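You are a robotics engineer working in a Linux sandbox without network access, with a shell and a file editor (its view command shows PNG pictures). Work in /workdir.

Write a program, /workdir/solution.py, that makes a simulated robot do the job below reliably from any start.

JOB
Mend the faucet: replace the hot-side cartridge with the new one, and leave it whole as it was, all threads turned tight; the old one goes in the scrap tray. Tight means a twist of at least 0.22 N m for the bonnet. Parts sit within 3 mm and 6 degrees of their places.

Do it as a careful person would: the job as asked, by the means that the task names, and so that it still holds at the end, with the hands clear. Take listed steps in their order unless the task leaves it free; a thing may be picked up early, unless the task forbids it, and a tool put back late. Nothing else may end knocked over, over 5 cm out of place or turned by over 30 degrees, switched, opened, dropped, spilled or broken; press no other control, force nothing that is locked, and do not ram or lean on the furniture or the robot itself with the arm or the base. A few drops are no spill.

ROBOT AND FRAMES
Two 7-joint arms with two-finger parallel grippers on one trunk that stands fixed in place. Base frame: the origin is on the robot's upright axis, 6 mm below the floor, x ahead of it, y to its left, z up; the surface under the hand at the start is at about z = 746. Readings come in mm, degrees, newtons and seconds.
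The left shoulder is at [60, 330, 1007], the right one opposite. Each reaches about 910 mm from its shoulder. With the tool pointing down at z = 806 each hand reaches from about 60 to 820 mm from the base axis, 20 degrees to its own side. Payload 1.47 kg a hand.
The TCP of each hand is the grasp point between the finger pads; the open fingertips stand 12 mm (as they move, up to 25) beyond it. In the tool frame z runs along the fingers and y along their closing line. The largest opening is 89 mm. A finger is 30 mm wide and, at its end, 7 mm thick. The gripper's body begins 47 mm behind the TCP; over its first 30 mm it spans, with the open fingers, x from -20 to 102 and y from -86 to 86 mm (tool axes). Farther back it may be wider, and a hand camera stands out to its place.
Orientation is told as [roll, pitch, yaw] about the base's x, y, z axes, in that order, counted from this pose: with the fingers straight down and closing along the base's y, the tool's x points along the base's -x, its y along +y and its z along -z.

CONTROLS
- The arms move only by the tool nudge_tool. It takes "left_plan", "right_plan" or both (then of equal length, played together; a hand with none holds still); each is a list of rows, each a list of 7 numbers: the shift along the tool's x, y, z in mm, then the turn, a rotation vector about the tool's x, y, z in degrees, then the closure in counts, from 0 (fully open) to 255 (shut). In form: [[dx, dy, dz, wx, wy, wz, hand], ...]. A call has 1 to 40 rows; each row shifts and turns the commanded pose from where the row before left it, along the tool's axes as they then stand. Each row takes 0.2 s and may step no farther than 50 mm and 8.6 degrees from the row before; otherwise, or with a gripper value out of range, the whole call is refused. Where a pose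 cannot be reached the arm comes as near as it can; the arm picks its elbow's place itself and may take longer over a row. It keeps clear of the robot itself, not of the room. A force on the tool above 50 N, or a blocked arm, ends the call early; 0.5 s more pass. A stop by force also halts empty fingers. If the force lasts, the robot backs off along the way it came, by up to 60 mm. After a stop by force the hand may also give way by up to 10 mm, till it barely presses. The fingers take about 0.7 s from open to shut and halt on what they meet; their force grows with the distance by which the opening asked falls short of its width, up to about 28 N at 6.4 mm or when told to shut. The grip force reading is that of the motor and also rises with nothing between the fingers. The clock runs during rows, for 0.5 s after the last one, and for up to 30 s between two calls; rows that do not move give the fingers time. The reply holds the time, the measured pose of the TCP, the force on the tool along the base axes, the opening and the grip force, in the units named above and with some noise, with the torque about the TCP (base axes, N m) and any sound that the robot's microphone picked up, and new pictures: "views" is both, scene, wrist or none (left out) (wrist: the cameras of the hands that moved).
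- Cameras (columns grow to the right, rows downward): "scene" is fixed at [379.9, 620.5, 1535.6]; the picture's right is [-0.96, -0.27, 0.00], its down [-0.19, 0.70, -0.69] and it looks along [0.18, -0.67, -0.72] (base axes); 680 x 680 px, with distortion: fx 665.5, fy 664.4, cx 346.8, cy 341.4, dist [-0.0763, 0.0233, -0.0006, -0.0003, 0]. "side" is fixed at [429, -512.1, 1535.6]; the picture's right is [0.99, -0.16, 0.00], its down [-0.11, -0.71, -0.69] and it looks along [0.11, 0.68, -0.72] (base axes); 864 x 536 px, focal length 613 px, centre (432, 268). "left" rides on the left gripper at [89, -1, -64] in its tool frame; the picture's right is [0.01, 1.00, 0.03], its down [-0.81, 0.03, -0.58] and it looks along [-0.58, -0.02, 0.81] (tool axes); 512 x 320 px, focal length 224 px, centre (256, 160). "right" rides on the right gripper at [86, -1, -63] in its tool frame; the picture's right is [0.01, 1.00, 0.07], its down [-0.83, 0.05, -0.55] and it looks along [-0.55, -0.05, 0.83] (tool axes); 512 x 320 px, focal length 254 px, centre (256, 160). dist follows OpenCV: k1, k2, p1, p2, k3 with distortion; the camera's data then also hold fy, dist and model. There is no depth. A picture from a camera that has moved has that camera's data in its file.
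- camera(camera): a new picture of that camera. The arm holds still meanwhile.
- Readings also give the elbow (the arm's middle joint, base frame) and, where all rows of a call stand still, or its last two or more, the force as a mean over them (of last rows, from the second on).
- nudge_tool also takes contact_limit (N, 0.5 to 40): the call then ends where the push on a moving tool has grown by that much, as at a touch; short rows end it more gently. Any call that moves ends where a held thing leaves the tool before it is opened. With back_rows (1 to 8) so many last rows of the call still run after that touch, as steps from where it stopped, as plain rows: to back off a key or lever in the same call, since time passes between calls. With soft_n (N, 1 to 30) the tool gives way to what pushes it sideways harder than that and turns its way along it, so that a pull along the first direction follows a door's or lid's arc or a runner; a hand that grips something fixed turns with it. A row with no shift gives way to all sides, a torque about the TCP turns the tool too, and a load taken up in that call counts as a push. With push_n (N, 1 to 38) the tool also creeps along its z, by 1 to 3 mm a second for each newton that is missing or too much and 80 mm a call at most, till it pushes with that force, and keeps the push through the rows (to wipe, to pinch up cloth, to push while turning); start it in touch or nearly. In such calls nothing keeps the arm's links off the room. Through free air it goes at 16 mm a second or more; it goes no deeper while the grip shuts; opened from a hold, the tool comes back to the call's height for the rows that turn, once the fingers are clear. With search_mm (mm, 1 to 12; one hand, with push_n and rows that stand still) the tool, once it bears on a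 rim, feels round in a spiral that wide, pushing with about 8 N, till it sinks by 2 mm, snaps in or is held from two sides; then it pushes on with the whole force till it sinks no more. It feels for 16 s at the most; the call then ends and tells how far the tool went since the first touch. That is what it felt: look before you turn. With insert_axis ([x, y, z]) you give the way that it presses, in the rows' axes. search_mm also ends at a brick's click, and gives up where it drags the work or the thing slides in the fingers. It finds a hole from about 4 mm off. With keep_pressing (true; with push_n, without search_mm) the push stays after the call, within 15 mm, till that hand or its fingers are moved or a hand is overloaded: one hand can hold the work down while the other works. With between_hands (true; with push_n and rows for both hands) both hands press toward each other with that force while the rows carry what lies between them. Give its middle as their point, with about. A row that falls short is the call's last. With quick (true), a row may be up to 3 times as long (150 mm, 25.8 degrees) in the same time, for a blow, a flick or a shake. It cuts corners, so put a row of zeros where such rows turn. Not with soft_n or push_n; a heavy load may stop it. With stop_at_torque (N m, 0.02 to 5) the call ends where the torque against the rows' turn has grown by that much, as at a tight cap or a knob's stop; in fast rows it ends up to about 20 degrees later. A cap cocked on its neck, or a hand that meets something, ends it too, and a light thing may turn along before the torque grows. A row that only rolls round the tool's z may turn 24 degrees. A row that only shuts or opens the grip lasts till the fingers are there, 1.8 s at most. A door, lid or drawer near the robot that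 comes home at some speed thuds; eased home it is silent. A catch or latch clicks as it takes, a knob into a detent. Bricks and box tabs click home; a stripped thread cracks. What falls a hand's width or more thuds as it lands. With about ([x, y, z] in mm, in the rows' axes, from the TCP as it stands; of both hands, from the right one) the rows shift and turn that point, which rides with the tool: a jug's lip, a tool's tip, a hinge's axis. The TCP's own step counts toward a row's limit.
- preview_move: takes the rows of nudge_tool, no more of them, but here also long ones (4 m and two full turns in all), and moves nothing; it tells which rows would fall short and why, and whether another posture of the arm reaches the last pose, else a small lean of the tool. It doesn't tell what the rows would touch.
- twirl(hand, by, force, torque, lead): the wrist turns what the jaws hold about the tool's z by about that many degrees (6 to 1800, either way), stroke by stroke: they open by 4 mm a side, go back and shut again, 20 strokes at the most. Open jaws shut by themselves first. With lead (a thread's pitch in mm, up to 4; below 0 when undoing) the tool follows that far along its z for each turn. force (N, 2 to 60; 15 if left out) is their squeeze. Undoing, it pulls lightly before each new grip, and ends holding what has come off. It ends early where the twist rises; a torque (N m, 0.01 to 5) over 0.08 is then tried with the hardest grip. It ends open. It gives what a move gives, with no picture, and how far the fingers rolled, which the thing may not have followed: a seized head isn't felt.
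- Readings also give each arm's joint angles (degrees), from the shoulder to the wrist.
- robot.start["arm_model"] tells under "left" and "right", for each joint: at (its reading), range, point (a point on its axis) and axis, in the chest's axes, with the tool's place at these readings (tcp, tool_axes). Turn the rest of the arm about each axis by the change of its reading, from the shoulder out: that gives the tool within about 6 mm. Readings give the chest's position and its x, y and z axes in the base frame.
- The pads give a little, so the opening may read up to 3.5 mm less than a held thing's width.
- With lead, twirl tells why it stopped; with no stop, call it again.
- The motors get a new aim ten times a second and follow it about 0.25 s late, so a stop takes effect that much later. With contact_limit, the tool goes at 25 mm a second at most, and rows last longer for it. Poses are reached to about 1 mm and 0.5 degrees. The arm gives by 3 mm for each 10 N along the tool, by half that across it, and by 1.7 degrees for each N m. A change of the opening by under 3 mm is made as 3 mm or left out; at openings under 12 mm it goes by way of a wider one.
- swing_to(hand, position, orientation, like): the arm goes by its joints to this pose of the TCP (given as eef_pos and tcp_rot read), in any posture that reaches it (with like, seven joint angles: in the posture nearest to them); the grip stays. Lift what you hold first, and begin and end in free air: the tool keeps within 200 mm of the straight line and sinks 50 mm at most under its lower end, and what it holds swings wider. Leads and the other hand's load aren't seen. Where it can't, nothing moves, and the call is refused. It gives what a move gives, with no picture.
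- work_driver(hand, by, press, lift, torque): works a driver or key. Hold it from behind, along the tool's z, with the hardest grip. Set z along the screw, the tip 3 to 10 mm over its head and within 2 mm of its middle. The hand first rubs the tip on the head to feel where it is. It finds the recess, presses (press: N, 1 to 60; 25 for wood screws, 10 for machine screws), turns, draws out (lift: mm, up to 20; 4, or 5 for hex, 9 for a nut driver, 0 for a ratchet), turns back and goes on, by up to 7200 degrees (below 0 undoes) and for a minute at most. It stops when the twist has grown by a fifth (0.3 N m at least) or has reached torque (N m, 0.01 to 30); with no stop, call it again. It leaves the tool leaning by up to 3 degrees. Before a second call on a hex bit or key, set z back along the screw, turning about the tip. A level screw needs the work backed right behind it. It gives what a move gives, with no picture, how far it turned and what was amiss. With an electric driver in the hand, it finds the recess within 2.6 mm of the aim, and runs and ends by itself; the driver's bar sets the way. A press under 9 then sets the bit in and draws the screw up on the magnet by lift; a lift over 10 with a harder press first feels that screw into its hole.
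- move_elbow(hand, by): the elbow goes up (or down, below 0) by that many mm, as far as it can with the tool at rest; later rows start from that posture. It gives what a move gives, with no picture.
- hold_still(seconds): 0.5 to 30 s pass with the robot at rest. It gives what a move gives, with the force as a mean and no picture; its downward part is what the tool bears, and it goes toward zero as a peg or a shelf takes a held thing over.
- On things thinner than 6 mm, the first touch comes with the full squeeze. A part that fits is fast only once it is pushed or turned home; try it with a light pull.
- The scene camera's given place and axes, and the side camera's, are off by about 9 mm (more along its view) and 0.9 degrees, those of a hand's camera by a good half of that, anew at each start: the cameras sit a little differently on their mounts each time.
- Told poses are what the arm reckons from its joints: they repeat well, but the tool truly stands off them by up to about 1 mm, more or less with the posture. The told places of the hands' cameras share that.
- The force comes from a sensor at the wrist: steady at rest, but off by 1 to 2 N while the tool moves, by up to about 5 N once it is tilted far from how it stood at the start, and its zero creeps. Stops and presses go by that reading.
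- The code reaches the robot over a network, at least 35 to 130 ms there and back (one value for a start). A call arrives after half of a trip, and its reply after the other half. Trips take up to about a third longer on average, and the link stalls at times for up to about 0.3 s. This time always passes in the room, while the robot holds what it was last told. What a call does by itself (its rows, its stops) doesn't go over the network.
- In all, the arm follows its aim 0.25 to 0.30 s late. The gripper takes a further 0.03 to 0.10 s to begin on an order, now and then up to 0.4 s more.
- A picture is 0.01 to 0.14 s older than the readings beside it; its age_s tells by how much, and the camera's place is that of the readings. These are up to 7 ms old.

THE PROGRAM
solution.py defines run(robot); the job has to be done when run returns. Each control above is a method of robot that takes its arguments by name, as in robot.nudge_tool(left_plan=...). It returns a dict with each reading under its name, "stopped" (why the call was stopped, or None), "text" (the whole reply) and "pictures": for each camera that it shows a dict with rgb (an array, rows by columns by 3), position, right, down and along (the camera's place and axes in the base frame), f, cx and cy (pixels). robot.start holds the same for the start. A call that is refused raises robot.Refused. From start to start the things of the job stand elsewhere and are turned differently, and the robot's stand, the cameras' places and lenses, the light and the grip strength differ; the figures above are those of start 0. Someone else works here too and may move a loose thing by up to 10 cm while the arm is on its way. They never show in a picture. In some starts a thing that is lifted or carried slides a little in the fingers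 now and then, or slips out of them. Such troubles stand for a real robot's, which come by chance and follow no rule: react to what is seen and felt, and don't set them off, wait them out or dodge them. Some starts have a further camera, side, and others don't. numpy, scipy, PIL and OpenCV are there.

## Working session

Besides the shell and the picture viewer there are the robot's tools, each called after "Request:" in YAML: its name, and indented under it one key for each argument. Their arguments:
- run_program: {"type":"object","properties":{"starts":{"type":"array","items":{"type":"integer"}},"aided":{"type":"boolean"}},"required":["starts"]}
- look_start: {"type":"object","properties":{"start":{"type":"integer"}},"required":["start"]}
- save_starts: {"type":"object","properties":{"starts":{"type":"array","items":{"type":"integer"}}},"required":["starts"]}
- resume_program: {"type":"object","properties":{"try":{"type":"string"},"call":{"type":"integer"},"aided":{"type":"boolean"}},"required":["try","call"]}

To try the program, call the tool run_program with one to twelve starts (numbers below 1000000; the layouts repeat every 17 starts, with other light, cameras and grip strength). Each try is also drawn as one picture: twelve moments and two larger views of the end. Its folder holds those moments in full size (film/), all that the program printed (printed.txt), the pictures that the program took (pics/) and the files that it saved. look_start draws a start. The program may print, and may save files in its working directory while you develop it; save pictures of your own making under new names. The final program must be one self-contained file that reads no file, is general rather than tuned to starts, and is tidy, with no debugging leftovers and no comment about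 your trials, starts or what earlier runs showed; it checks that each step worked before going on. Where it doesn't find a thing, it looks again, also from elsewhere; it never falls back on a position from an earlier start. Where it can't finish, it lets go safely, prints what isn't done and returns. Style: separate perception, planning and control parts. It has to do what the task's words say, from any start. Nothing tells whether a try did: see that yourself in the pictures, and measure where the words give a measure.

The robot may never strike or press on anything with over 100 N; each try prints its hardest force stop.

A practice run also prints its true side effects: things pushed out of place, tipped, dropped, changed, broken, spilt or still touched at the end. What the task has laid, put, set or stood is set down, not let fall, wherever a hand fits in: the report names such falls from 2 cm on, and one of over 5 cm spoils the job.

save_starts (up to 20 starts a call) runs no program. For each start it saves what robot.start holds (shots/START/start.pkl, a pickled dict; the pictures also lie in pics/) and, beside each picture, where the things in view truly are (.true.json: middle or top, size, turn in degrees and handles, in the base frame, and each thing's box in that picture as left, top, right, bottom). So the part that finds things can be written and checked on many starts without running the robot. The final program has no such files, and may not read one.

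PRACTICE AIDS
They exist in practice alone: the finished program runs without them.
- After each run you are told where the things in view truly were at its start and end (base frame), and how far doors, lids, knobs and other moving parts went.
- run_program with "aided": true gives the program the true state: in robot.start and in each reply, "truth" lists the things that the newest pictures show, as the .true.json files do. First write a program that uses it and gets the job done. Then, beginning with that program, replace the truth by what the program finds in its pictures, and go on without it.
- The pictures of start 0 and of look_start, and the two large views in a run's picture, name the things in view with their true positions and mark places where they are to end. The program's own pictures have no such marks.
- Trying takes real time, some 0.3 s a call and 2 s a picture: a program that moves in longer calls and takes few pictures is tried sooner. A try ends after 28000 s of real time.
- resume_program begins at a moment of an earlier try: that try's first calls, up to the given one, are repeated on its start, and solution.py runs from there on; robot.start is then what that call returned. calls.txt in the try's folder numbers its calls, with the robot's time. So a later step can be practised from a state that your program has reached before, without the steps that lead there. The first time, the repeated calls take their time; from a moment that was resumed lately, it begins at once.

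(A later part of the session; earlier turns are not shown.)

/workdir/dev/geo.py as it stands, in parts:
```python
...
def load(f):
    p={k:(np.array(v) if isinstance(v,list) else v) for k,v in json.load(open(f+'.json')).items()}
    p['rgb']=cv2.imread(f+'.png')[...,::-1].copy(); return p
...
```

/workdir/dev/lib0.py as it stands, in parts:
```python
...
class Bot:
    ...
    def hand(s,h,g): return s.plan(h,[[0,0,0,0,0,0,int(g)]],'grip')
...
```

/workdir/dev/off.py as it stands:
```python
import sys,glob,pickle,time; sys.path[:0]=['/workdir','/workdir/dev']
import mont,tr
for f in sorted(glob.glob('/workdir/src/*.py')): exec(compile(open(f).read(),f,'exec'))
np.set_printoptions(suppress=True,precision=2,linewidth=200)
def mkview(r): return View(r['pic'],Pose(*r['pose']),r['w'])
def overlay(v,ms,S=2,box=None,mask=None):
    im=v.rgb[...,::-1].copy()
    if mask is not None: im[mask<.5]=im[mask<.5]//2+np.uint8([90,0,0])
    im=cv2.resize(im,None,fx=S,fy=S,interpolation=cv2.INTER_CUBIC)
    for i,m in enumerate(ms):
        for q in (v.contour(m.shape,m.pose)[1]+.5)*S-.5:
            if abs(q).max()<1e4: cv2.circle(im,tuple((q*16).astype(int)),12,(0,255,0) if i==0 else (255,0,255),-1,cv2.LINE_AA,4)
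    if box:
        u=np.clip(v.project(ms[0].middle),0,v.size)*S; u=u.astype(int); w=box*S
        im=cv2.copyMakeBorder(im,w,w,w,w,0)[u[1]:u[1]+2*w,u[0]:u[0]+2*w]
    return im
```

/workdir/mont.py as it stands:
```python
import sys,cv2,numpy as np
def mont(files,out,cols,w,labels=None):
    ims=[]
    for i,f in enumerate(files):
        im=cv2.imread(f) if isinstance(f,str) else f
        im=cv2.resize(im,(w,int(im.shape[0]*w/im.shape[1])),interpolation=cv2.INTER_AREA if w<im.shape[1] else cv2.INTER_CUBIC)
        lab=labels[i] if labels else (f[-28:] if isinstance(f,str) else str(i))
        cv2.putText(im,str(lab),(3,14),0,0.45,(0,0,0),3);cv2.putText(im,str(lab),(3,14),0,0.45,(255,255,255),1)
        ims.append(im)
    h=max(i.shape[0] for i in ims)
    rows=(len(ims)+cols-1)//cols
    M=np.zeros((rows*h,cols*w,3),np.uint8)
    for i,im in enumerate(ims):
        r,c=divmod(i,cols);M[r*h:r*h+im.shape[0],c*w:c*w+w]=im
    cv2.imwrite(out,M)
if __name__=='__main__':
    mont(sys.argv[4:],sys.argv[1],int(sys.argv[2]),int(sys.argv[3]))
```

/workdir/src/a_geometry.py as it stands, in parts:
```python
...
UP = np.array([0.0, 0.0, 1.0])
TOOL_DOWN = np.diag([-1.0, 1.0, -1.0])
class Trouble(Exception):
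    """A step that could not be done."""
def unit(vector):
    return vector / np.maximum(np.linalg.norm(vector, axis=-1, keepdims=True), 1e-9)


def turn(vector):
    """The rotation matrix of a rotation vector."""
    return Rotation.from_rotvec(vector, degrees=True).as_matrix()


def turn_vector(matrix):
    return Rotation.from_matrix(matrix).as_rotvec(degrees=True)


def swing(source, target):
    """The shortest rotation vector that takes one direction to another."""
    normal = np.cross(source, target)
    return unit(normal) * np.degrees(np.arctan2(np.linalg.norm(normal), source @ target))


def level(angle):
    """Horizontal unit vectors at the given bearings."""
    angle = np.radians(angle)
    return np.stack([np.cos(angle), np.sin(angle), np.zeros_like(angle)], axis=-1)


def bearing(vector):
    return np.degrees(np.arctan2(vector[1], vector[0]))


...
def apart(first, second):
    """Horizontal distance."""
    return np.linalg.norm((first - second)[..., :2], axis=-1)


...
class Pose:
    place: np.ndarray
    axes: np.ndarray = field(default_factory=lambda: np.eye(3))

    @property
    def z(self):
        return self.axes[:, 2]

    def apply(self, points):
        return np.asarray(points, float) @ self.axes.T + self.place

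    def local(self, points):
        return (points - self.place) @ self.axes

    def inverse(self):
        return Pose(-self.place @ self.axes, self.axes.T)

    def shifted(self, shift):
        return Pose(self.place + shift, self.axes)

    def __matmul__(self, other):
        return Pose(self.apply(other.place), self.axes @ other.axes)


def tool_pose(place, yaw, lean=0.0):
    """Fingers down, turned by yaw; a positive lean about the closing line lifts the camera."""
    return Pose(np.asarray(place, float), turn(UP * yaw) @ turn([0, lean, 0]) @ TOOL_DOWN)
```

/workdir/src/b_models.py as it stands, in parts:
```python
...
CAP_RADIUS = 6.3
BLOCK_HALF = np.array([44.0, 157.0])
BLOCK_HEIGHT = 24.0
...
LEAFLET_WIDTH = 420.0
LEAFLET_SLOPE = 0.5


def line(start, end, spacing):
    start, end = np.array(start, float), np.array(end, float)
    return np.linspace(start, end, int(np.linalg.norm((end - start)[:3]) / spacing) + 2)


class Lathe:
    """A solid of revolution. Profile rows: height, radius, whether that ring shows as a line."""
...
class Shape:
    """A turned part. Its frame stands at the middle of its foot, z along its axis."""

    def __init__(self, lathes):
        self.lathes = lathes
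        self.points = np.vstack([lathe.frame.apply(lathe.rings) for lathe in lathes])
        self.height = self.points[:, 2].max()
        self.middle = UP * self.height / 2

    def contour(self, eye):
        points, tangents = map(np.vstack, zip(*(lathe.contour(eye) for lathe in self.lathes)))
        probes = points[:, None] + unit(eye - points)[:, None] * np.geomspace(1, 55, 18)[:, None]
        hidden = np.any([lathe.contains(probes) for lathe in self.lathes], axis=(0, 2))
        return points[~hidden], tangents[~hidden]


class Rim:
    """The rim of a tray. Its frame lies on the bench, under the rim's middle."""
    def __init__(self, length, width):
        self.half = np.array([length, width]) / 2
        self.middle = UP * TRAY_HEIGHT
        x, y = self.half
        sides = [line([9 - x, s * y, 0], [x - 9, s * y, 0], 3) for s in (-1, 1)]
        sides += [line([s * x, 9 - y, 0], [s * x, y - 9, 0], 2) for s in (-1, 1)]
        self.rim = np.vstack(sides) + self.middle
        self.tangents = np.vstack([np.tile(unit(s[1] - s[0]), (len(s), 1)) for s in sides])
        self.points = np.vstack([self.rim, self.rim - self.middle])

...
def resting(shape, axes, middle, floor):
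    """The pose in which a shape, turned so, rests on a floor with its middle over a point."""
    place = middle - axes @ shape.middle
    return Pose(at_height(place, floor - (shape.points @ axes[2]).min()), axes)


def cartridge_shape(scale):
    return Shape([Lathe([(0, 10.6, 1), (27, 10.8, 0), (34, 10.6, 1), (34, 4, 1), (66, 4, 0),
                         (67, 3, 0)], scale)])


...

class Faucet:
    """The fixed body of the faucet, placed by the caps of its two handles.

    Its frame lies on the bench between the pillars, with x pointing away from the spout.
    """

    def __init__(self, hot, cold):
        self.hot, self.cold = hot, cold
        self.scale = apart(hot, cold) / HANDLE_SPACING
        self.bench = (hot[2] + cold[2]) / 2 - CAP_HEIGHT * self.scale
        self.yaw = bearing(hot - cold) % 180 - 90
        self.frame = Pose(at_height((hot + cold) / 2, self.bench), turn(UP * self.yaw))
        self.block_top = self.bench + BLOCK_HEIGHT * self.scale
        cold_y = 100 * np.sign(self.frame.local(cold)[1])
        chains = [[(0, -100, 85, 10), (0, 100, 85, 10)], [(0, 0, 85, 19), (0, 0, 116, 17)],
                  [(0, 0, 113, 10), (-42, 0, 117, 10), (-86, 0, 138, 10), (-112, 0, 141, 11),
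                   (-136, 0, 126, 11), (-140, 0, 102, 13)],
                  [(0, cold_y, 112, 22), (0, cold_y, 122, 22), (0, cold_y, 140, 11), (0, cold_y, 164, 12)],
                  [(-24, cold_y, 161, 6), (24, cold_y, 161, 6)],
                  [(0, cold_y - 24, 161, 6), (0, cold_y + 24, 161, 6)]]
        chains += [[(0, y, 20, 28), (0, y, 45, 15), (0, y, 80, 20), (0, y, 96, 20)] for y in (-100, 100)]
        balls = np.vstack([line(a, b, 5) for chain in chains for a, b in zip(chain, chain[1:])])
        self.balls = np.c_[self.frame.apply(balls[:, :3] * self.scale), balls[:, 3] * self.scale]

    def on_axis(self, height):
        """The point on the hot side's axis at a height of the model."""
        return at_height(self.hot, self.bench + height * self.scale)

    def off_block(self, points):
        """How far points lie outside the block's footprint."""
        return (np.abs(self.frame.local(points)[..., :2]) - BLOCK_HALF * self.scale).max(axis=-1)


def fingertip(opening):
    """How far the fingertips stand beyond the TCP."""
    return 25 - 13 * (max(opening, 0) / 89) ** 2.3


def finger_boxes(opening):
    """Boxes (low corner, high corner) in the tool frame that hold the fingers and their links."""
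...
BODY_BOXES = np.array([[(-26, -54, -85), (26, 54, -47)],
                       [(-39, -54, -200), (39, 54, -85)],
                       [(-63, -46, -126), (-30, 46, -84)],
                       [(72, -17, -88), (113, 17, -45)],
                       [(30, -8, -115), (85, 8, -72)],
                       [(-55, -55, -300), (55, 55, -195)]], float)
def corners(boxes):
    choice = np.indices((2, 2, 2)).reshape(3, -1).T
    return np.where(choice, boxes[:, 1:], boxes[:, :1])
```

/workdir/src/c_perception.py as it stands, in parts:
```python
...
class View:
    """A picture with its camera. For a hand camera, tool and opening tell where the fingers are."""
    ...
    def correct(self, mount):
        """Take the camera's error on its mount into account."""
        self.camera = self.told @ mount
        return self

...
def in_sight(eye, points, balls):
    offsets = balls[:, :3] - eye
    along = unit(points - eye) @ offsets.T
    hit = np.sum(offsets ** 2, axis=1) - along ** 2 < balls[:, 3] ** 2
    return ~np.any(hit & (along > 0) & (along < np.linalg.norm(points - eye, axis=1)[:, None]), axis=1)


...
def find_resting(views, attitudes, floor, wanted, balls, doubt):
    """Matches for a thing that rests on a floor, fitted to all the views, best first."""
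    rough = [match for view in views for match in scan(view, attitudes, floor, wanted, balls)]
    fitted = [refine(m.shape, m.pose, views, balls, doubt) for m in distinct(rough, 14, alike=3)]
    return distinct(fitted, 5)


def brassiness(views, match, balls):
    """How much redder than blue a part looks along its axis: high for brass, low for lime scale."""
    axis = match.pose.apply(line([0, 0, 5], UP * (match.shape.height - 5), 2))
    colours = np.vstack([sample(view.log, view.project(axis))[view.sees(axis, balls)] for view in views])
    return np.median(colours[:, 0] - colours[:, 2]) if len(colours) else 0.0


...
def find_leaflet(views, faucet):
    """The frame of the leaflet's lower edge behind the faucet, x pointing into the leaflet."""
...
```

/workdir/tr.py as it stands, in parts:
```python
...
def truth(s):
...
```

```bash
cd /workdir && python - <<'E'
import re
p='src/b_models.py'; s=open(p).read()
a=s.index('def cartridge_shape'); b=s.index('class Faucet:')
new='''@dataclass(eq=False)
class Thing:
    """Something that can be moved, and the pose in which it was last seen or left.

    rests lists the (tilt, spin) pairs in which it can lie. A pinch is a frame whose y runs
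    from pad to pad, with the width there; the spare ones serve when it has fallen over.
    """
    name: str
    shape: object
    rests: tuple = ((0, 0),)
    pinches: tuple = ()
    spare_pinches: tuple = ()
    brass: bool = True
    pose: Pose = None
    seat: Pose = None
    mounted: bool = False

    @property
    def middle(self):
        return self.pose.apply(self.shape.middle)

    @property
    def balls(self):
        points = self.pose.apply(self.shape.points[::2])
        return np.c_[points, np.full(len(points), 2.0)]

    def attitudes(self):
        """The ways in which it can be turned while at rest."""
        return [attitude(heading, tilt, spin) for tilt, spin in self.rests
                for heading in (range(0, 360, 20) if tilt % 180 else range(0, self.shape.period, 10))]


def pinches(point, width, yaws, scale):
    return tuple((Pose(turn(UP * yaw) @ point * scale, turn(UP * yaw)), width * scale) for yaw in yaws)


def cartridge(name, scale, brass):
    body = Lathe([(0, 10.6, 1), (14, 10.7, 0), (27, 10.8, 0), (34, 10.6, 1), (34, 4, 1), (50, 4, 0),
                  (66, 4, 0), (67, 3, 0)], scale)
    return Thing(name, Shape([body]), ((0, 0), (90, 0)),
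                 pinches(UP * (34 + 30 / scale), 8, range(0, 180, 15), scale),
                 pinches(UP * 23, 21.5, [0], scale), brass)


def bonnet(scale):
    body = Lathe([(0, 16, 1), (0, 21, 1), (19, 21, 0), (24.5, 20, 1), (29.5, 10.3, 1), (35.2, 8.7, 1),
                  (35.2, 4.6, 1)], scale)
    flats = pinches(UP * 12, 41, range(0, 180, 15), scale)
    return Thing("bonnet", Shape([body]), ((0, 0), (90, 0), (137, 0), (180, 0)), flats, flats)


def handle(scale):
    hub = Lathe([(0, 4.5, 1), (0, 9.8, 1), (5, 9.6, 0), (14, 7.2, 0), (22, 10.6, 0), (23.5, 10.6, 1),
                 (26.6, 8.6, 0), (27.2, CAP_RADIUS, 1)], scale)
    spoke = [(6, 3.7, 0), (19.5, 3.1, 0), (21.8, 5.3, 0), (26, 5.4, 0), (28.5, 3, 0)]
    spokes = [Lathe(spoke, scale, Pose(UP * 18 * scale, attitude(yaw, 90))) for yaw in range(0, 360, 90)]
    opposite = pinches(UP * 18, 56, (0, 90), scale)
    adjacent = pinches(np.array([17, 0, 18]), 45, range(45, 360, 90), scale)
    rests = (0, 0), (39, 0), (42, 22), (51, 45), (42, 68), (180, 0)
    return Thing("handle", Shape([hub] + spokes, period=90), rests, opposite, opposite + adjacent)


'''
s=s[:a]+new+s[b:]
s=s.replace('''    """A turned part. Its frame stands at the middle of its foot, z along its axis."""

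    def __init__(self, lathes):
        self.lathes = lathes
''','''    """A turned part. Its frame stands at the middle of its foot, z along its axis.

    It looks the same again after a turn by period.
    """

    def __init__(self, lathes, period=1):
        self.lathes, self.period = lathes, period
''')
s=s.replace('''        self.half = np.array([length, width]) / 2
''','''        self.half, self.period = np.array([length, width]) / 2, 180
''')
s=s.replace("return 25 - 13 * (max","return 24.5 - 12.5 * (max")
open(p,'w').write(s)
p='src/a_geometry.py'; s=open(p).read()
s=s.replace('''def swing(''','''def attitude(heading, tilt, spin=0.0):
    """The axes of a thing whose own z is tilted toward a heading."""
    return Rotation.from_euler("ZYZ", [heading, tilt, spin], degrees=True).as_matrix()


def swing(''')
s=s.replace("turn(UP * yaw) @ turn([0, lean, 0]) @ TOOL_DOWN","attitude(yaw, lean) @ TOOL_DOWN")
s=s.replace('''    def apply(self''','''    @property
    def tilt(self):
        return np.degrees(np.arccos(np.clip(self.axes[2, 2], -1, 1)))

    def apply(self''')
open(p,'w').write(s)
E
cat > src/d_planning.py <<'E'
# ======================================================================================
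# Planning
# ======================================================================================

CAMERA_PLACE = np.array([88.0, 0.0, -64.0])
FULL_OPENING = 88.8
GRIP_ROOM = 26.0
LEANS = (0, 15, -15, 30, -30, 45, 60)
LEAST_GAP = 5.0
HOVER = 55.0


class Reach:
    """What one arm can reach, and how it gets there without passing the end of its wrist's roll."""

    def __init__(self, side):
        self.sign = 1 if side == "left" else -1
        self.shoulder = np.array([60.0, 330.0 * self.sign, 1007.0])

    def split(self, pose):
        """A pose as place, lean vector and roll; the wrist's range ends at rolls of 0 and 360."""
        lean = swing(-UP, pose.z)
        yaw = bearing(-turn(-lean) @ pose.axes[:, 0])
        return np.r_[pose.place, lean, self.sign * (yaw - bearing(pose.place - self.shoulder)) % 360]

    def join(self, parts):
        yaw = bearing(parts[:3] - self.shoulder) + self.sign * parts[6]
        return Pose(parts[:3], turn(parts[3:6]) @ turn(UP * yaw) @ TOOL_DOWN)

    def spare(self, pose):
        """How far a pose is from the limits of the arm's stretch and of its wrist's roll."""
        x, y, z = pose.local(self.shoulder)
        stretch = np.hypot(np.hypot(x, y) - 76, z + 247)
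        return min(640 - stretch, stretch - 220, 160 - abs(self.split(pose)[6] - 180))


class Room:
    """What a hand has to keep clear of."""

    def __init__(self, faucet, leaflet, things):
        self.faucet, self.leaflet = faucet, leaflet
        self.balls = np.vstack([faucet.balls] + [thing.balls for thing in things if thing.pose])
        self.solids = np.vstack([self.balls, faucet.block_edge])

    def gap(self, pose, boxes):
        """The least distance from some boxes to the faucet, the things and the leaflet."""
        local = pose.local(self.solids[:, None, :3])
        outside = np.maximum(np.maximum(boxes[:, 0] - local, local - boxes[:, 1]), 0)
        x, _, z = self.leaflet.local(pose.apply(corners(boxes))).T
        return min((np.linalg.norm(outside, axis=2) - self.solids[:, 3:]).min(),
                   np.maximum(0.9 * (LEAFLET_SLOPE * z - x), z - LEAFLET_HEIGHT).min())

    def clearance(self, pose, opening, hold=None):
        """The gap around a hand and what it holds; zero where the hand would meet the floor."""
        fingers = finger_boxes(opening)
        for boxes, least in ((fingers, 0.5), (BODY_BOXES, 4.0)):
            points = pose.apply(corners(boxes))
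            if np.any(points[..., 2] < self.faucet.floor(points) + least):
                return 0.0
        gap = self.gap(pose, np.vstack([fingers, BODY_BOXES]))
        return min(gap, self.gap(pose @ hold.pose, hold.part.shape.box)) if hold else gap

    def route(self, reach, start, goal, opening, hold):
        """The corners of the lowest clear way between two split poses: up, across and down."""
        ends = [self.clearance(reach.join(end), opening, hold) for end in (start, goal)]
        for z in np.arange(min(start[2], goal[2]), self.faucet.bench + 460, 25):
            way = [start] + [self._raised(reach, end, z) for end in (start, goal)] + [goal]
            if all(self.clearance(reach.join(stop), opening, hold) >= self._needed(stop, start, goal, ends)
                   for stop in stops(way, 12, 8)):
                return way
        raise Trouble("there is no clear way for the hand")

    @staticmethod
    def _raised(reach, parts, z):
        raised = np.r_[parts[:2], max(z, parts[2]), parts[3:]]
        for _ in range(12):
            if raised[2] > parts[2] and reach.spare(reach.join(np.r_[raised[:6], 180])) < 0:
                outward = np.sign(apart(raised[:3], reach.shoulder) - 450)
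                raised[:3] -= 8 * outward * level(bearing(raised[:3] - reach.shoulder))
        return raised

    @staticmethod
    def _needed(stop, start, goal, ends):
        """Near its ends a way may be as narrow as they are."""
        return min(25, *(0.7 * gap + 0.25 * apart(stop, end) for gap, end in zip(ends, (start, goal))))

    def viewpoints(self, reach, target, distance, count):
        """Poses from which the hand camera sees a target, from sides as different as possible."""
        sight = CAMERA_PLACE + distance * turn([0, -28, 0]) @ UP
        around = target + 14 * np.vstack([np.eye(3), -np.eye(3)])
        options = []
        for yaw in range(0, 360, 20):
            for lean in (0, -20, 25):
                pose = tool_pose(target, yaw, lean) @ Pose(-sight)
                if reach.spare(pose) > 10 and self.clearance(pose, FULL_OPENING) > 30:
                    eye = pose.apply(CAMERA_PLACE)
                    merit = 2 * in_sight(eye, around, self.balls).mean() - abs(lean) / 80
                    options.append((pose, unit(eye - target), merit + min(reach.spare(pose), 80) / 400))
        chosen = []
        for _ in range(min(count, len(options))):
            chosen.append(max(options, key=lambda option: option[2] + 2 * min(
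                [0.7] + [np.linalg.norm(option[1] - other[1]) for other in chosen])))
        return [option[0] for option in chosen]


def stops(way, stride, angle):
    """Split poses along a way, no farther apart than a stride and an angle."""
    for start, end in zip(way, way[1:]):
        change = end - start
        count = int(np.ceil(np.linalg.norm(change[:3]) / stride + np.linalg.norm(change[3:]) / angle))
        yield from np.linspace(start, end, count + 1)[1:]


@dataclass
class Hold:
    """A part between the fingers: its pose in the tool frame, and its width there."""
    part: Thing
    pose: Pose
    width: float

    @property
    def opening(self):
        return min(self.width + GRIP_ROOM, FULL_OPENING)

    @property
    def lean(self):
        """The angle between the tool and the part's axis."""
        return 180 - self.pose.tilt

    def tool_at(self, part_pose):
        return part_pose @ self.pose.inverse()


def holds(part, floor):
    """The ways to take a part as it lies, with the fingertips off the floor."""
    for frame, width in part.pinches if part.pose.tilt < 10 else part.spare_pinches:
        pinch = part.pose @ frame
        if abs(pinch.axes[2, 1]) > 0.3:
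            continue
        for closing in (pinch.axes[:, 1], -pinch.axes[:, 1]):
            slant = turn(swing(level(bearing(closing)), closing))
            for lean in LEANS:
                axes = slant @ tool_pose(pinch.place, bearing(closing) - 90, lean).axes
                pads = corners(finger_boxes(width)[[0, 4]])
                too_low = floor + 2.5 - pinch.place[2] - (pads @ axes[2]).min() + abs(closing[2]) * GRIP_ROOM / 2
                edge = axes @ [np.clip(-lean / 2, -15, 15), 0, fingertip(width)]
                share = max(too_low / -edge[2], 0)
                if share < 0.78:
                    yield Hold(part, Pose(pinch.place - share * edge, axes).inverse() @ part.pose, width)


def hover(pose):
    """From where a hand goes straight to a pose, and to where it draws back."""
    return pose.shifted(HOVER * unit(0.5 * UP - pose.z))


def ease(room, reach, hold, part_pose):
    """How well a hand can take or leave a part at a pose; minus infinity where it cannot."""
    pose = hold.tool_at(part_pose)
    spare = min(reach.spare(pose), reach.spare(hover(pose)))
    if spare < 0:
        return -np.inf
    gap = 25.0
    for place in np.linspace(pose.place, hover(pose).place, 4):
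        gap = min(gap, room.clearance(Pose(place, pose.axes), hold.opening))
        if gap < LEAST_GAP:
            return -np.inf
    return gap / 10 + min(spare, 60) / 60 - (180 - pose.tilt) / 40


def placings(hold, spot, tilt):
    """Poses in which the held part can be let go on a spot with a given tilt, the fingers level."""
    offset = np.degrees(np.arctan2(-hold.pose.z[0], -hold.pose.z[2]))
    for lean in {(sign * tilt - offset + 180) % 360 - 180 for sign in (-1, 1)}:
        if -36 < lean < 66:
            for yaw in range(0, 360, 15):
                yield resting(hold.part.shape, tool_pose(spot, yaw, lean).axes @ hold.pose.axes, spot, spot[2])


def plan_carry(room, arms, part, goals, most_lean=180):
    """The arm, hold and goal that suit best, or None. goals(hold) gives the part's possible poses."""
    picks = [(ease(room, arm.reach, hold, part.pose), arm, hold)
             for hold in holds(part, part.pose.apply(part.shape.points)[:, 2].min())
             if hold.lean <= most_lean for arm in arms]
    best, plan = -np.inf, None
    for merit, arm, hold in sorted(picks, key=lambda pick: -pick[0]):
        if merit + 3.5 <= best + 0.1:
            break
        for goal in goals(hold):
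            total = merit + ease(room, arm.reach, hold, goal)
            if total > best:
                best, plan = total, (arm, hold, goal)
    return plan


E
cat > src/e_control.py <<'E'
# ======================================================================================
# Control
# ======================================================================================

class Link:
    """The robot, and its latest readings."""

    def __init__(self, robot):
        self.robot, self.readings = robot, dict(robot.start)

    def call(self, control, **arguments):
        try:
            reply = getattr(self.robot, control)(**arguments)
        except self.robot.Refused as refusal:
            raise Trouble(f"the robot refused a call ({refusal})") from refusal
        self.readings.update(reply)
        return reply


class Arm:
    """One arm with its gripper and camera."""

    def __init__(self, link, side):
        self.link, self.side, self.reach = link, side, Reach(side)
        self.asked = FULL_OPENING
        self.hold = None
        self.mount = None

    def read(self, name):
        return np.array(self.link.readings[f"{self.side}_{name}"], float)

    @property
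    def pose(self):
        axes = Rotation.from_euler("xyz", self.read("tcp_rot"), degrees=True).as_matrix() @ TOOL_DOWN
        return Pose(self.read("eef_pos"), axes)

    @property
    def split_pose(self):
        """The pose, split, with the roll on the side of its range on which the wrist joint stands."""
        parts = self.reach.split(self.pose)
        parts[6] += 360 * round((self.read("joint angles")[6] + 180 - parts[6]) / 360)
        return parts

    @property
    def opening(self):
        return float(self.read("gripper_width"))

    @property
    def is_holding(self):
        return self.hold is not None and abs(self.opening - self.hold.width) < 2 + 0.12 * self.hold.width

    def view(self):
        picture = self.link.call("camera", camera=self.side)["pictures"][self.side]
        return View(picture, self.pose, self.opening).correct(self.mount or Pose(np.zeros(3)))

    def play(self, rows, **options):
        """Run rows until they end or are stopped, and give the last reply."""
        closure = int(np.clip(255 * (1 - self.asked / FULL_OPENING), 0, 255))
        rows = [[*map(float, row), closure] for row in rows]
        for first in range(0, len(rows), 40):
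            reply = self.link.call("nudge_tool", **{f"{self.side}_plan": rows[first:first + 40]}, **options)
            if self.hold and not self.is_holding:
                raise Trouble(f"the {self.hold.part.name} slipped out of the fingers")
            if reply["stopped"]:
                break
        return reply

    def follow(self, poses, **options):
        poses = [self.pose, *poses]
        steps = [before.inverse() @ after for before, after in zip(poses, poses[1:])]
        return self.play([[*step.place, *turn_vector(step.axes)] for step in steps] + [[0] * 6], **options)

    def sweep(self, way):
        """Go through free air along a way of split poses."""
        reply = self.follow(map(self.reach.join, stops(way, 36, 8)))
        if reply["stopped"] or np.linalg.norm(self.pose.place - way[-1][:3]) > 15:
            raise Trouble(f"the {self.side} arm fell short of its aim")

    def feel(self, goal, limit=6.0, stride=5.0):
        """Go straight to a pose, and tell whether a push of limit newtons stopped the hand."""
        start = self.pose
        shift, spin = goal.place - start.place, turn_vector(goal.axes @ start.axes.T)
        count = int(max(np.linalg.norm(shift) / stride, np.linalg.norm(spin) / 3)) + 1
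        poses = [Pose(start.place + share * shift, turn(share * spin) @ start.axes)
                 for share in np.arange(1, count + 1) / count]
        return bool(self.follow(poses, contact_limit=limit)["stopped"])

    def slide(self, goal, limit=8.0):
        """Go straight to a pose where nothing ought to be in the way."""
        if self.feel(goal, limit):
            raise Trouble(f"something is in the way of the {self.side} hand")

    def settle(self, goal):
        """Work off the last millimetre by which friction holds the arm back."""
        for _ in range(4):
            if np.linalg.norm((self.pose.place - goal.place) * [1, 1, 0.4]) > 0.3:
                self.feel(goal)

    def set_opening(self, opening):
        self.asked = opening
        self.play([[0] * 6])

    def grip(self, hold):
        self.set_opening(hold.width - 14)
        self.hold = hold
        if not self.is_holding:
            self.release()
            raise Trouble(f"the fingers missed the {hold.part.name}")

    def release(self):
        hold, self.hold = self.hold, None
        self.set_opening(hold.opening)

    def twirl(self, by, torque):
        """Turn what stands between the fingers along its thread; tell why that ended early, if it did."""
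        reply = self.link.call("twirl", hand=self.side, by=by, force=28, torque=torque,
                               lead=float(np.sign(by) * THREAD_PITCH))
        return reply["stopped"]

    def rest(self):
        """Go to a place beside the trunk, high above the bench."""
        start = self.split_pose
        goal = np.r_[self.reach.shoulder + [260, 140 * self.reach.sign, 100], 0, 0, 0, np.clip(start[6], 40, 320)]
        if np.linalg.norm(goal[:3] - start[:3]) > 30:
            self.sweep([start, goal])


E
python - <<'E'
p='/workdir/src/b_models.py'; s=open(p).read()
s=s.replace("LEAFLET_SLOPE = 0.5\n","LEAFLET_HEIGHT = 275.0\nLEAFLET_SLOPE = 0.5\nTHREAD_PITCH = 2.2\n")
s=s.replace('''        self.middle = UP * self.height / 2
''','''        self.middle = UP * self.height / 2
        self.box = np.array([[self.points.min(axis=0), self.points.max(axis=0)]])
''')
s=s.replace('''balls[:, 3] * self.scale]

''','''balls[:, 3] * self.scale]
        ring = np.c_[BLOCK_HALF * [(1, 1), (1, -1), (-1, -1), (-1, 1), (1, 1)], np.full(5, BLOCK_HEIGHT)]
        edge = self.frame.apply(np.vstack([line(a, b, 6) for a, b in zip(ring, ring[1:])]) * self.scale)
        self.block_edge = np.c_[edge, np.zeros(len(edge))]

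''')
s=s.replace('''.max(axis=-1)


def fingertip''','''.max(axis=-1)

    def floor(self, points):
        return np.where(self.off_block(points) < 0, self.block_top, self.bench)


def fingertip''')
open(p,'w').write(s)
E
cat > /tmp/t.py <<'E'
exec(open('dev/off.py').read())
cal=pickle.load(open('/tmp/cal.pkl','rb'))
ims=[]
for f,(caps,mp,ma) in list(cal.items()):
    rec=pickle.load(open(f,'rb')); s=int(f.split('start')[1].split('/')[0]); T=tr.truth(s)
    caps=caps.copy(); caps[:,2]=T['hot cross handle'][0]['foot_top_z'][1]
    F=Faucet(*caps); M=Pose(mp,ma)
    vs=[mkview(r).correct(M) for r in rec[1:4]]
    new=cartridge('new',F.scale,True); t=time.time()
    want=lambda p:(apart(p,F.frame.place)<520)&(F.off_block(p)>5)
    ms=find_resting(vs,[(new.shape,np.eye(3))],F.bench,want,F.balls,[10,10,1,.01,.01,.01])
    tc=np.array(T['new cartridge'][0]['centre'])
    print(s,'bench err %.1f'%(F.bench-T['new cartridge'][0]['foot_top_z'][0]),[(int(apart(m.middle,tc)),round(float(m.score),2),round(float(brassiness(vs,m,F.balls)),1)) for m in ms],'%.1fs'%(time.time()-t))
    tray=Thing('tray',Rim(119,89)); t=time.time()
    ms=find_resting(vs,[(tray.shape,a) for a in tray.attitudes()],F.bench,want,F.balls,[15,15,1,.01,.01,10])
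    tt=T['scrap dish'][0]
    L=find_leaflet(vs,F)
    print('     tray',tt['size'],round(F.scale,2),[(int(apart(m.middle,np.array(tt['top']))),round(float(m.score),2)) for m in ms[:3]],'%.1fs'%(time.time()-t),'leaf',F.frame.local(L.place).round(),round(bearing(L.axes[:,0])),T['faucet leaflet'][0].get('yaw'))
E
python /tmp/t.py
```

```text
1 bench err -0.1 [(1, 0.42, 1.0), (194, 0.35, 0.1), (717, 0.35, 0.3), (332, 0.35, 0.4), (361, 0.26, 0.5)] 0.6sTraceback (most recent call last):
  File "/tmp/t.py", line 18, in <module>
    print('     tray',tt['size'],round(F.scale,2),[(int(apart(m.middle,np.array(tt['top']))),round(float(m.score),2)) for m in ms[:3]],'%.1fs'%(time.time()-t),'leaf',F.frame.local(L.place).round(),round(bearing(L.axes[:,0])),T['faucet leaflet'][0].get('yaw'))
                                                                                                                                                                                                                                 ~^^^^^^^^^^^^^^^^^^
KeyError: 'faucet leaflet'
```

```bash
cd /workdir && sed -i "s/,T\['faucet leaflet'\]\[0\].get('yaw'))/,[t.get('yaw') for r in rec for t in r['truth'] if 'faucet leaf' in t['name']][:1])/" /tmp/t.py && python /tmp/t.py
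```

```text
1 bench err -0.1 [(1, 0.42, 1.0), (194, 0.35, 0.1), (717, 0.35, 0.3), (332, 0.35, 0.4), (361, 0.26, 0.5)] 0.6s
     tray [111.0, 82.0] 1.1 [(4, 0.67), (422, 0.52), (557, 0.49)] 1.6s leaf [105. -57.   0.] -2 [-92.0]
2 bench err 0.8 [(2, 0.5, 1.4), (281, 0.29, 0.2), (287, 0.27, 0.5), (199, 0.26, 0.3), (128, 0.26, 0.6)] 0.5s
     tray [106.0, 86.0] 0.95 [(435, 0.77), (10, 0.61), (507, 0.6)] 1.4s leaf [140. -86.   0.] -1 [-90.0]
3 bench err -0.4 [(1, 0.5, 1.4), (522, 0.35, 0.3), (175, 0.28, 0.4), (549, 0.26, 0.3), (213, 0.2, 0.3)] 0.6s
     tray [111.0, 89.0] 1.03 [(1, 0.77), (285, 0.36), (27, 0.28)] 1.6s leaf [99. 87.  0.] 3 [-87.0]
4 bench err -0.5 [(1, 0.41, 0.6), (219, 0.33, 0.2), (446, 0.29, 0.3), (511, 0.27, 0.9), (384, 0.23, 0.2)] 0.6s
     tray [110.0, 81.0] 1.04 [(3, 0.52), (23, 0.49), (105, 0.42)] 1.7s leaf [160.  49.   0.] 5 [-85.0]
5 bench err 0.4 [(2, 0.44, 1.0), (108, 0.33, 0.4), (488, 0.32, 0.2), (465, 0.26, 0.2), (83, 0.23, 0.4)] 0.5s
     tray [106.0, 88.0] 1.03 [(6, 0.63), (736, 0.52), (580, 0.49)] 1.5s leaf [113.  24.   0.] 16 [-73.0]
6 bench err -3.2 [(7, 0.53, 1.9), (513, 0.43, 0.3), (648, 0.42, 0.5), (689, 0.33, 0.5), (268, 0.24, 0.4)] 0.6s
     tray [121.0, 89.0] 1.08 [(2, 0.75), (395, 0.53), (252, 0.5)] 1.7s leaf [107.  42.   0.] -11 [-101.0]
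10 bench err 0.2 [(2, 0.59, 1.2), (408, 0.4, 0.2), (356, 0.35, 0.2), (397, 0.22, 0.5), (352, 0.22, 0.3)] 0.6s
     tray [119.0, 85.0] 1.04 [(5, 0.76), (306, 0.53), (37, 0.52)] 1.5s leaf [99. 67.  0.] 10 [-80.0]
11 bench err -0.8 [(0, 0.62, 1.5), (521, 0.34, 0.1), (496, 0.31, 0.1), (298, 0.3, 0.4), (590, 0.25, 0.4)] 0.6s
     tray [120.0, 79.0] 1.0 [(14, 0.61), (637, 0.51), (377, 0.5)] 1.6s leaf [132. -99.   0.] -5 [-95.0]
12 bench err 1.3 [(405, 0.4, 0.3), (4, 0.39, 0.9), (190, 0.31, 0.2), (186, 0.21, 0.6), (137, 0.2, 0.6)] 0.5s
     tray [120.0, 88.0] 1.04 [(6, 0.64), (459, 0.46), (364, 0.35)] 1.4s leaf [138.  40.   0.] 1 [-89.0]
13 bench err 0.7 [(0, 0.53, 0.8), (287, 0.29, 0.1), (352, 0.28, 0.5), (284, 0.16, 0.6), (324, 0.15, 0.0)] 0.6s
     tray [120.0, 83.0] 1.01 [(4, 0.65), (358, 0.52), (29, 0.47)] 1.7s leaf [128. 146.   0.] -6 [-96.0]
14 bench err 0.7 [(2, 0.56, 1.0), (476, 0.34, 0.2), (510, 0.29, 0.2), (80, 0.25, 0.2), (423, 0.19, 0.5)] 0.5s
     tray [119.0, 84.0] 1.02 [(6, 0.68), (601, 0.42), (125, 0.36)] 1.5s leaf [ 83. -74.   0.] 1 [-89.0]
15 bench err 0.5 [(0, 0.64, 1.5), (505, 0.41, 0.5), (518, 0.31, 0.4), (562, 0.31, 0.5), (574, 0.21, 0.1)] 0.6s
     tray [122.0, 78.0] 0.99 [(6, 0.63), (266, 0.51), (30, 0.43)] 1.6s leaf [75. 81.  0.] 4 [-86.0]
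16 bench err 0.4 [(1, 0.52, 1.1), (168, 0.3, 0.6), (371, 0.24, 0.2), (352, 0.23, 1.0), (363, 0.19, 0.5)] 0.5s
     tray [110.0, 81.0] 1.09 [(3, 0.66), (403, 0.48), (100, 0.44)] 1.6s leaf [120.  31.   0.] 7 [-83.0]
20 bench err -0.2 [(0, 0.53, 1.2), (366, 0.29, 0.2), (412, 0.22, 0.4), (204, 0.21, 0.2), (470, 0.21, 0.4)] 0.5s
     tray [111.0, 89.0] 1.03 [(6, 0.68), (102, 0.38), (315, 0.36)] 1.4s leaf [99. 87.  0.] 4 [-87.0]
23 bench err -1.1 [(1, 0.63, 1.5), (359, 0.36, 0.0), (267, 0.25, 0.5), (418, 0.24, 0.2), (269, 0.23, 0.6)] 0.6s
     tray [121.0, 89.0] 1.07 [(1, 0.75), (483, 0.61), (387, 0.58)] 1.6s leaf [105.  63.   0.] -10 [-101.0]
7 bench err 1.3 [(0, 0.54, 1.3), (576, 0.32, 0.2), (165, 0.24, 0.4), (187, 0.22, 0.5), (308, 0.21, 0.8)] 0.5s
     tray [106.0, 87.0] 0.97 [(5, 0.58), (26, 0.47), (395, 0.43)] 1.5s leaf [125.  15.   0.] 8 [-82.0]
8 bench err 0.4 [(0, 0.55, 0.8), (545, 0.38, 0.3), (368, 0.36, 0.1), (352, 0.28, 0.0), (159, 0.26, 0.3)] 0.5s
     tray [114.0, 79.0] 0.94 [(20, 0.53), (431, 0.52), (406, 0.47)] 1.6s leaf [116.  71.   0.] 12 [-78.0]
9 bench err 0.6 [(0, 0.56, 1.4), (666, 0.34, 0.6), (291, 0.26, 0.2), (327, 0.21, 0.6), (616, 0.21, 0.4)] 0.6s
     tray [106.0, 86.0] 1.03 [(7, 0.51), (409, 0.47), (276, 0.38)] 1.6s leaf [111.  47.   0.] 5 [-85.0]
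```

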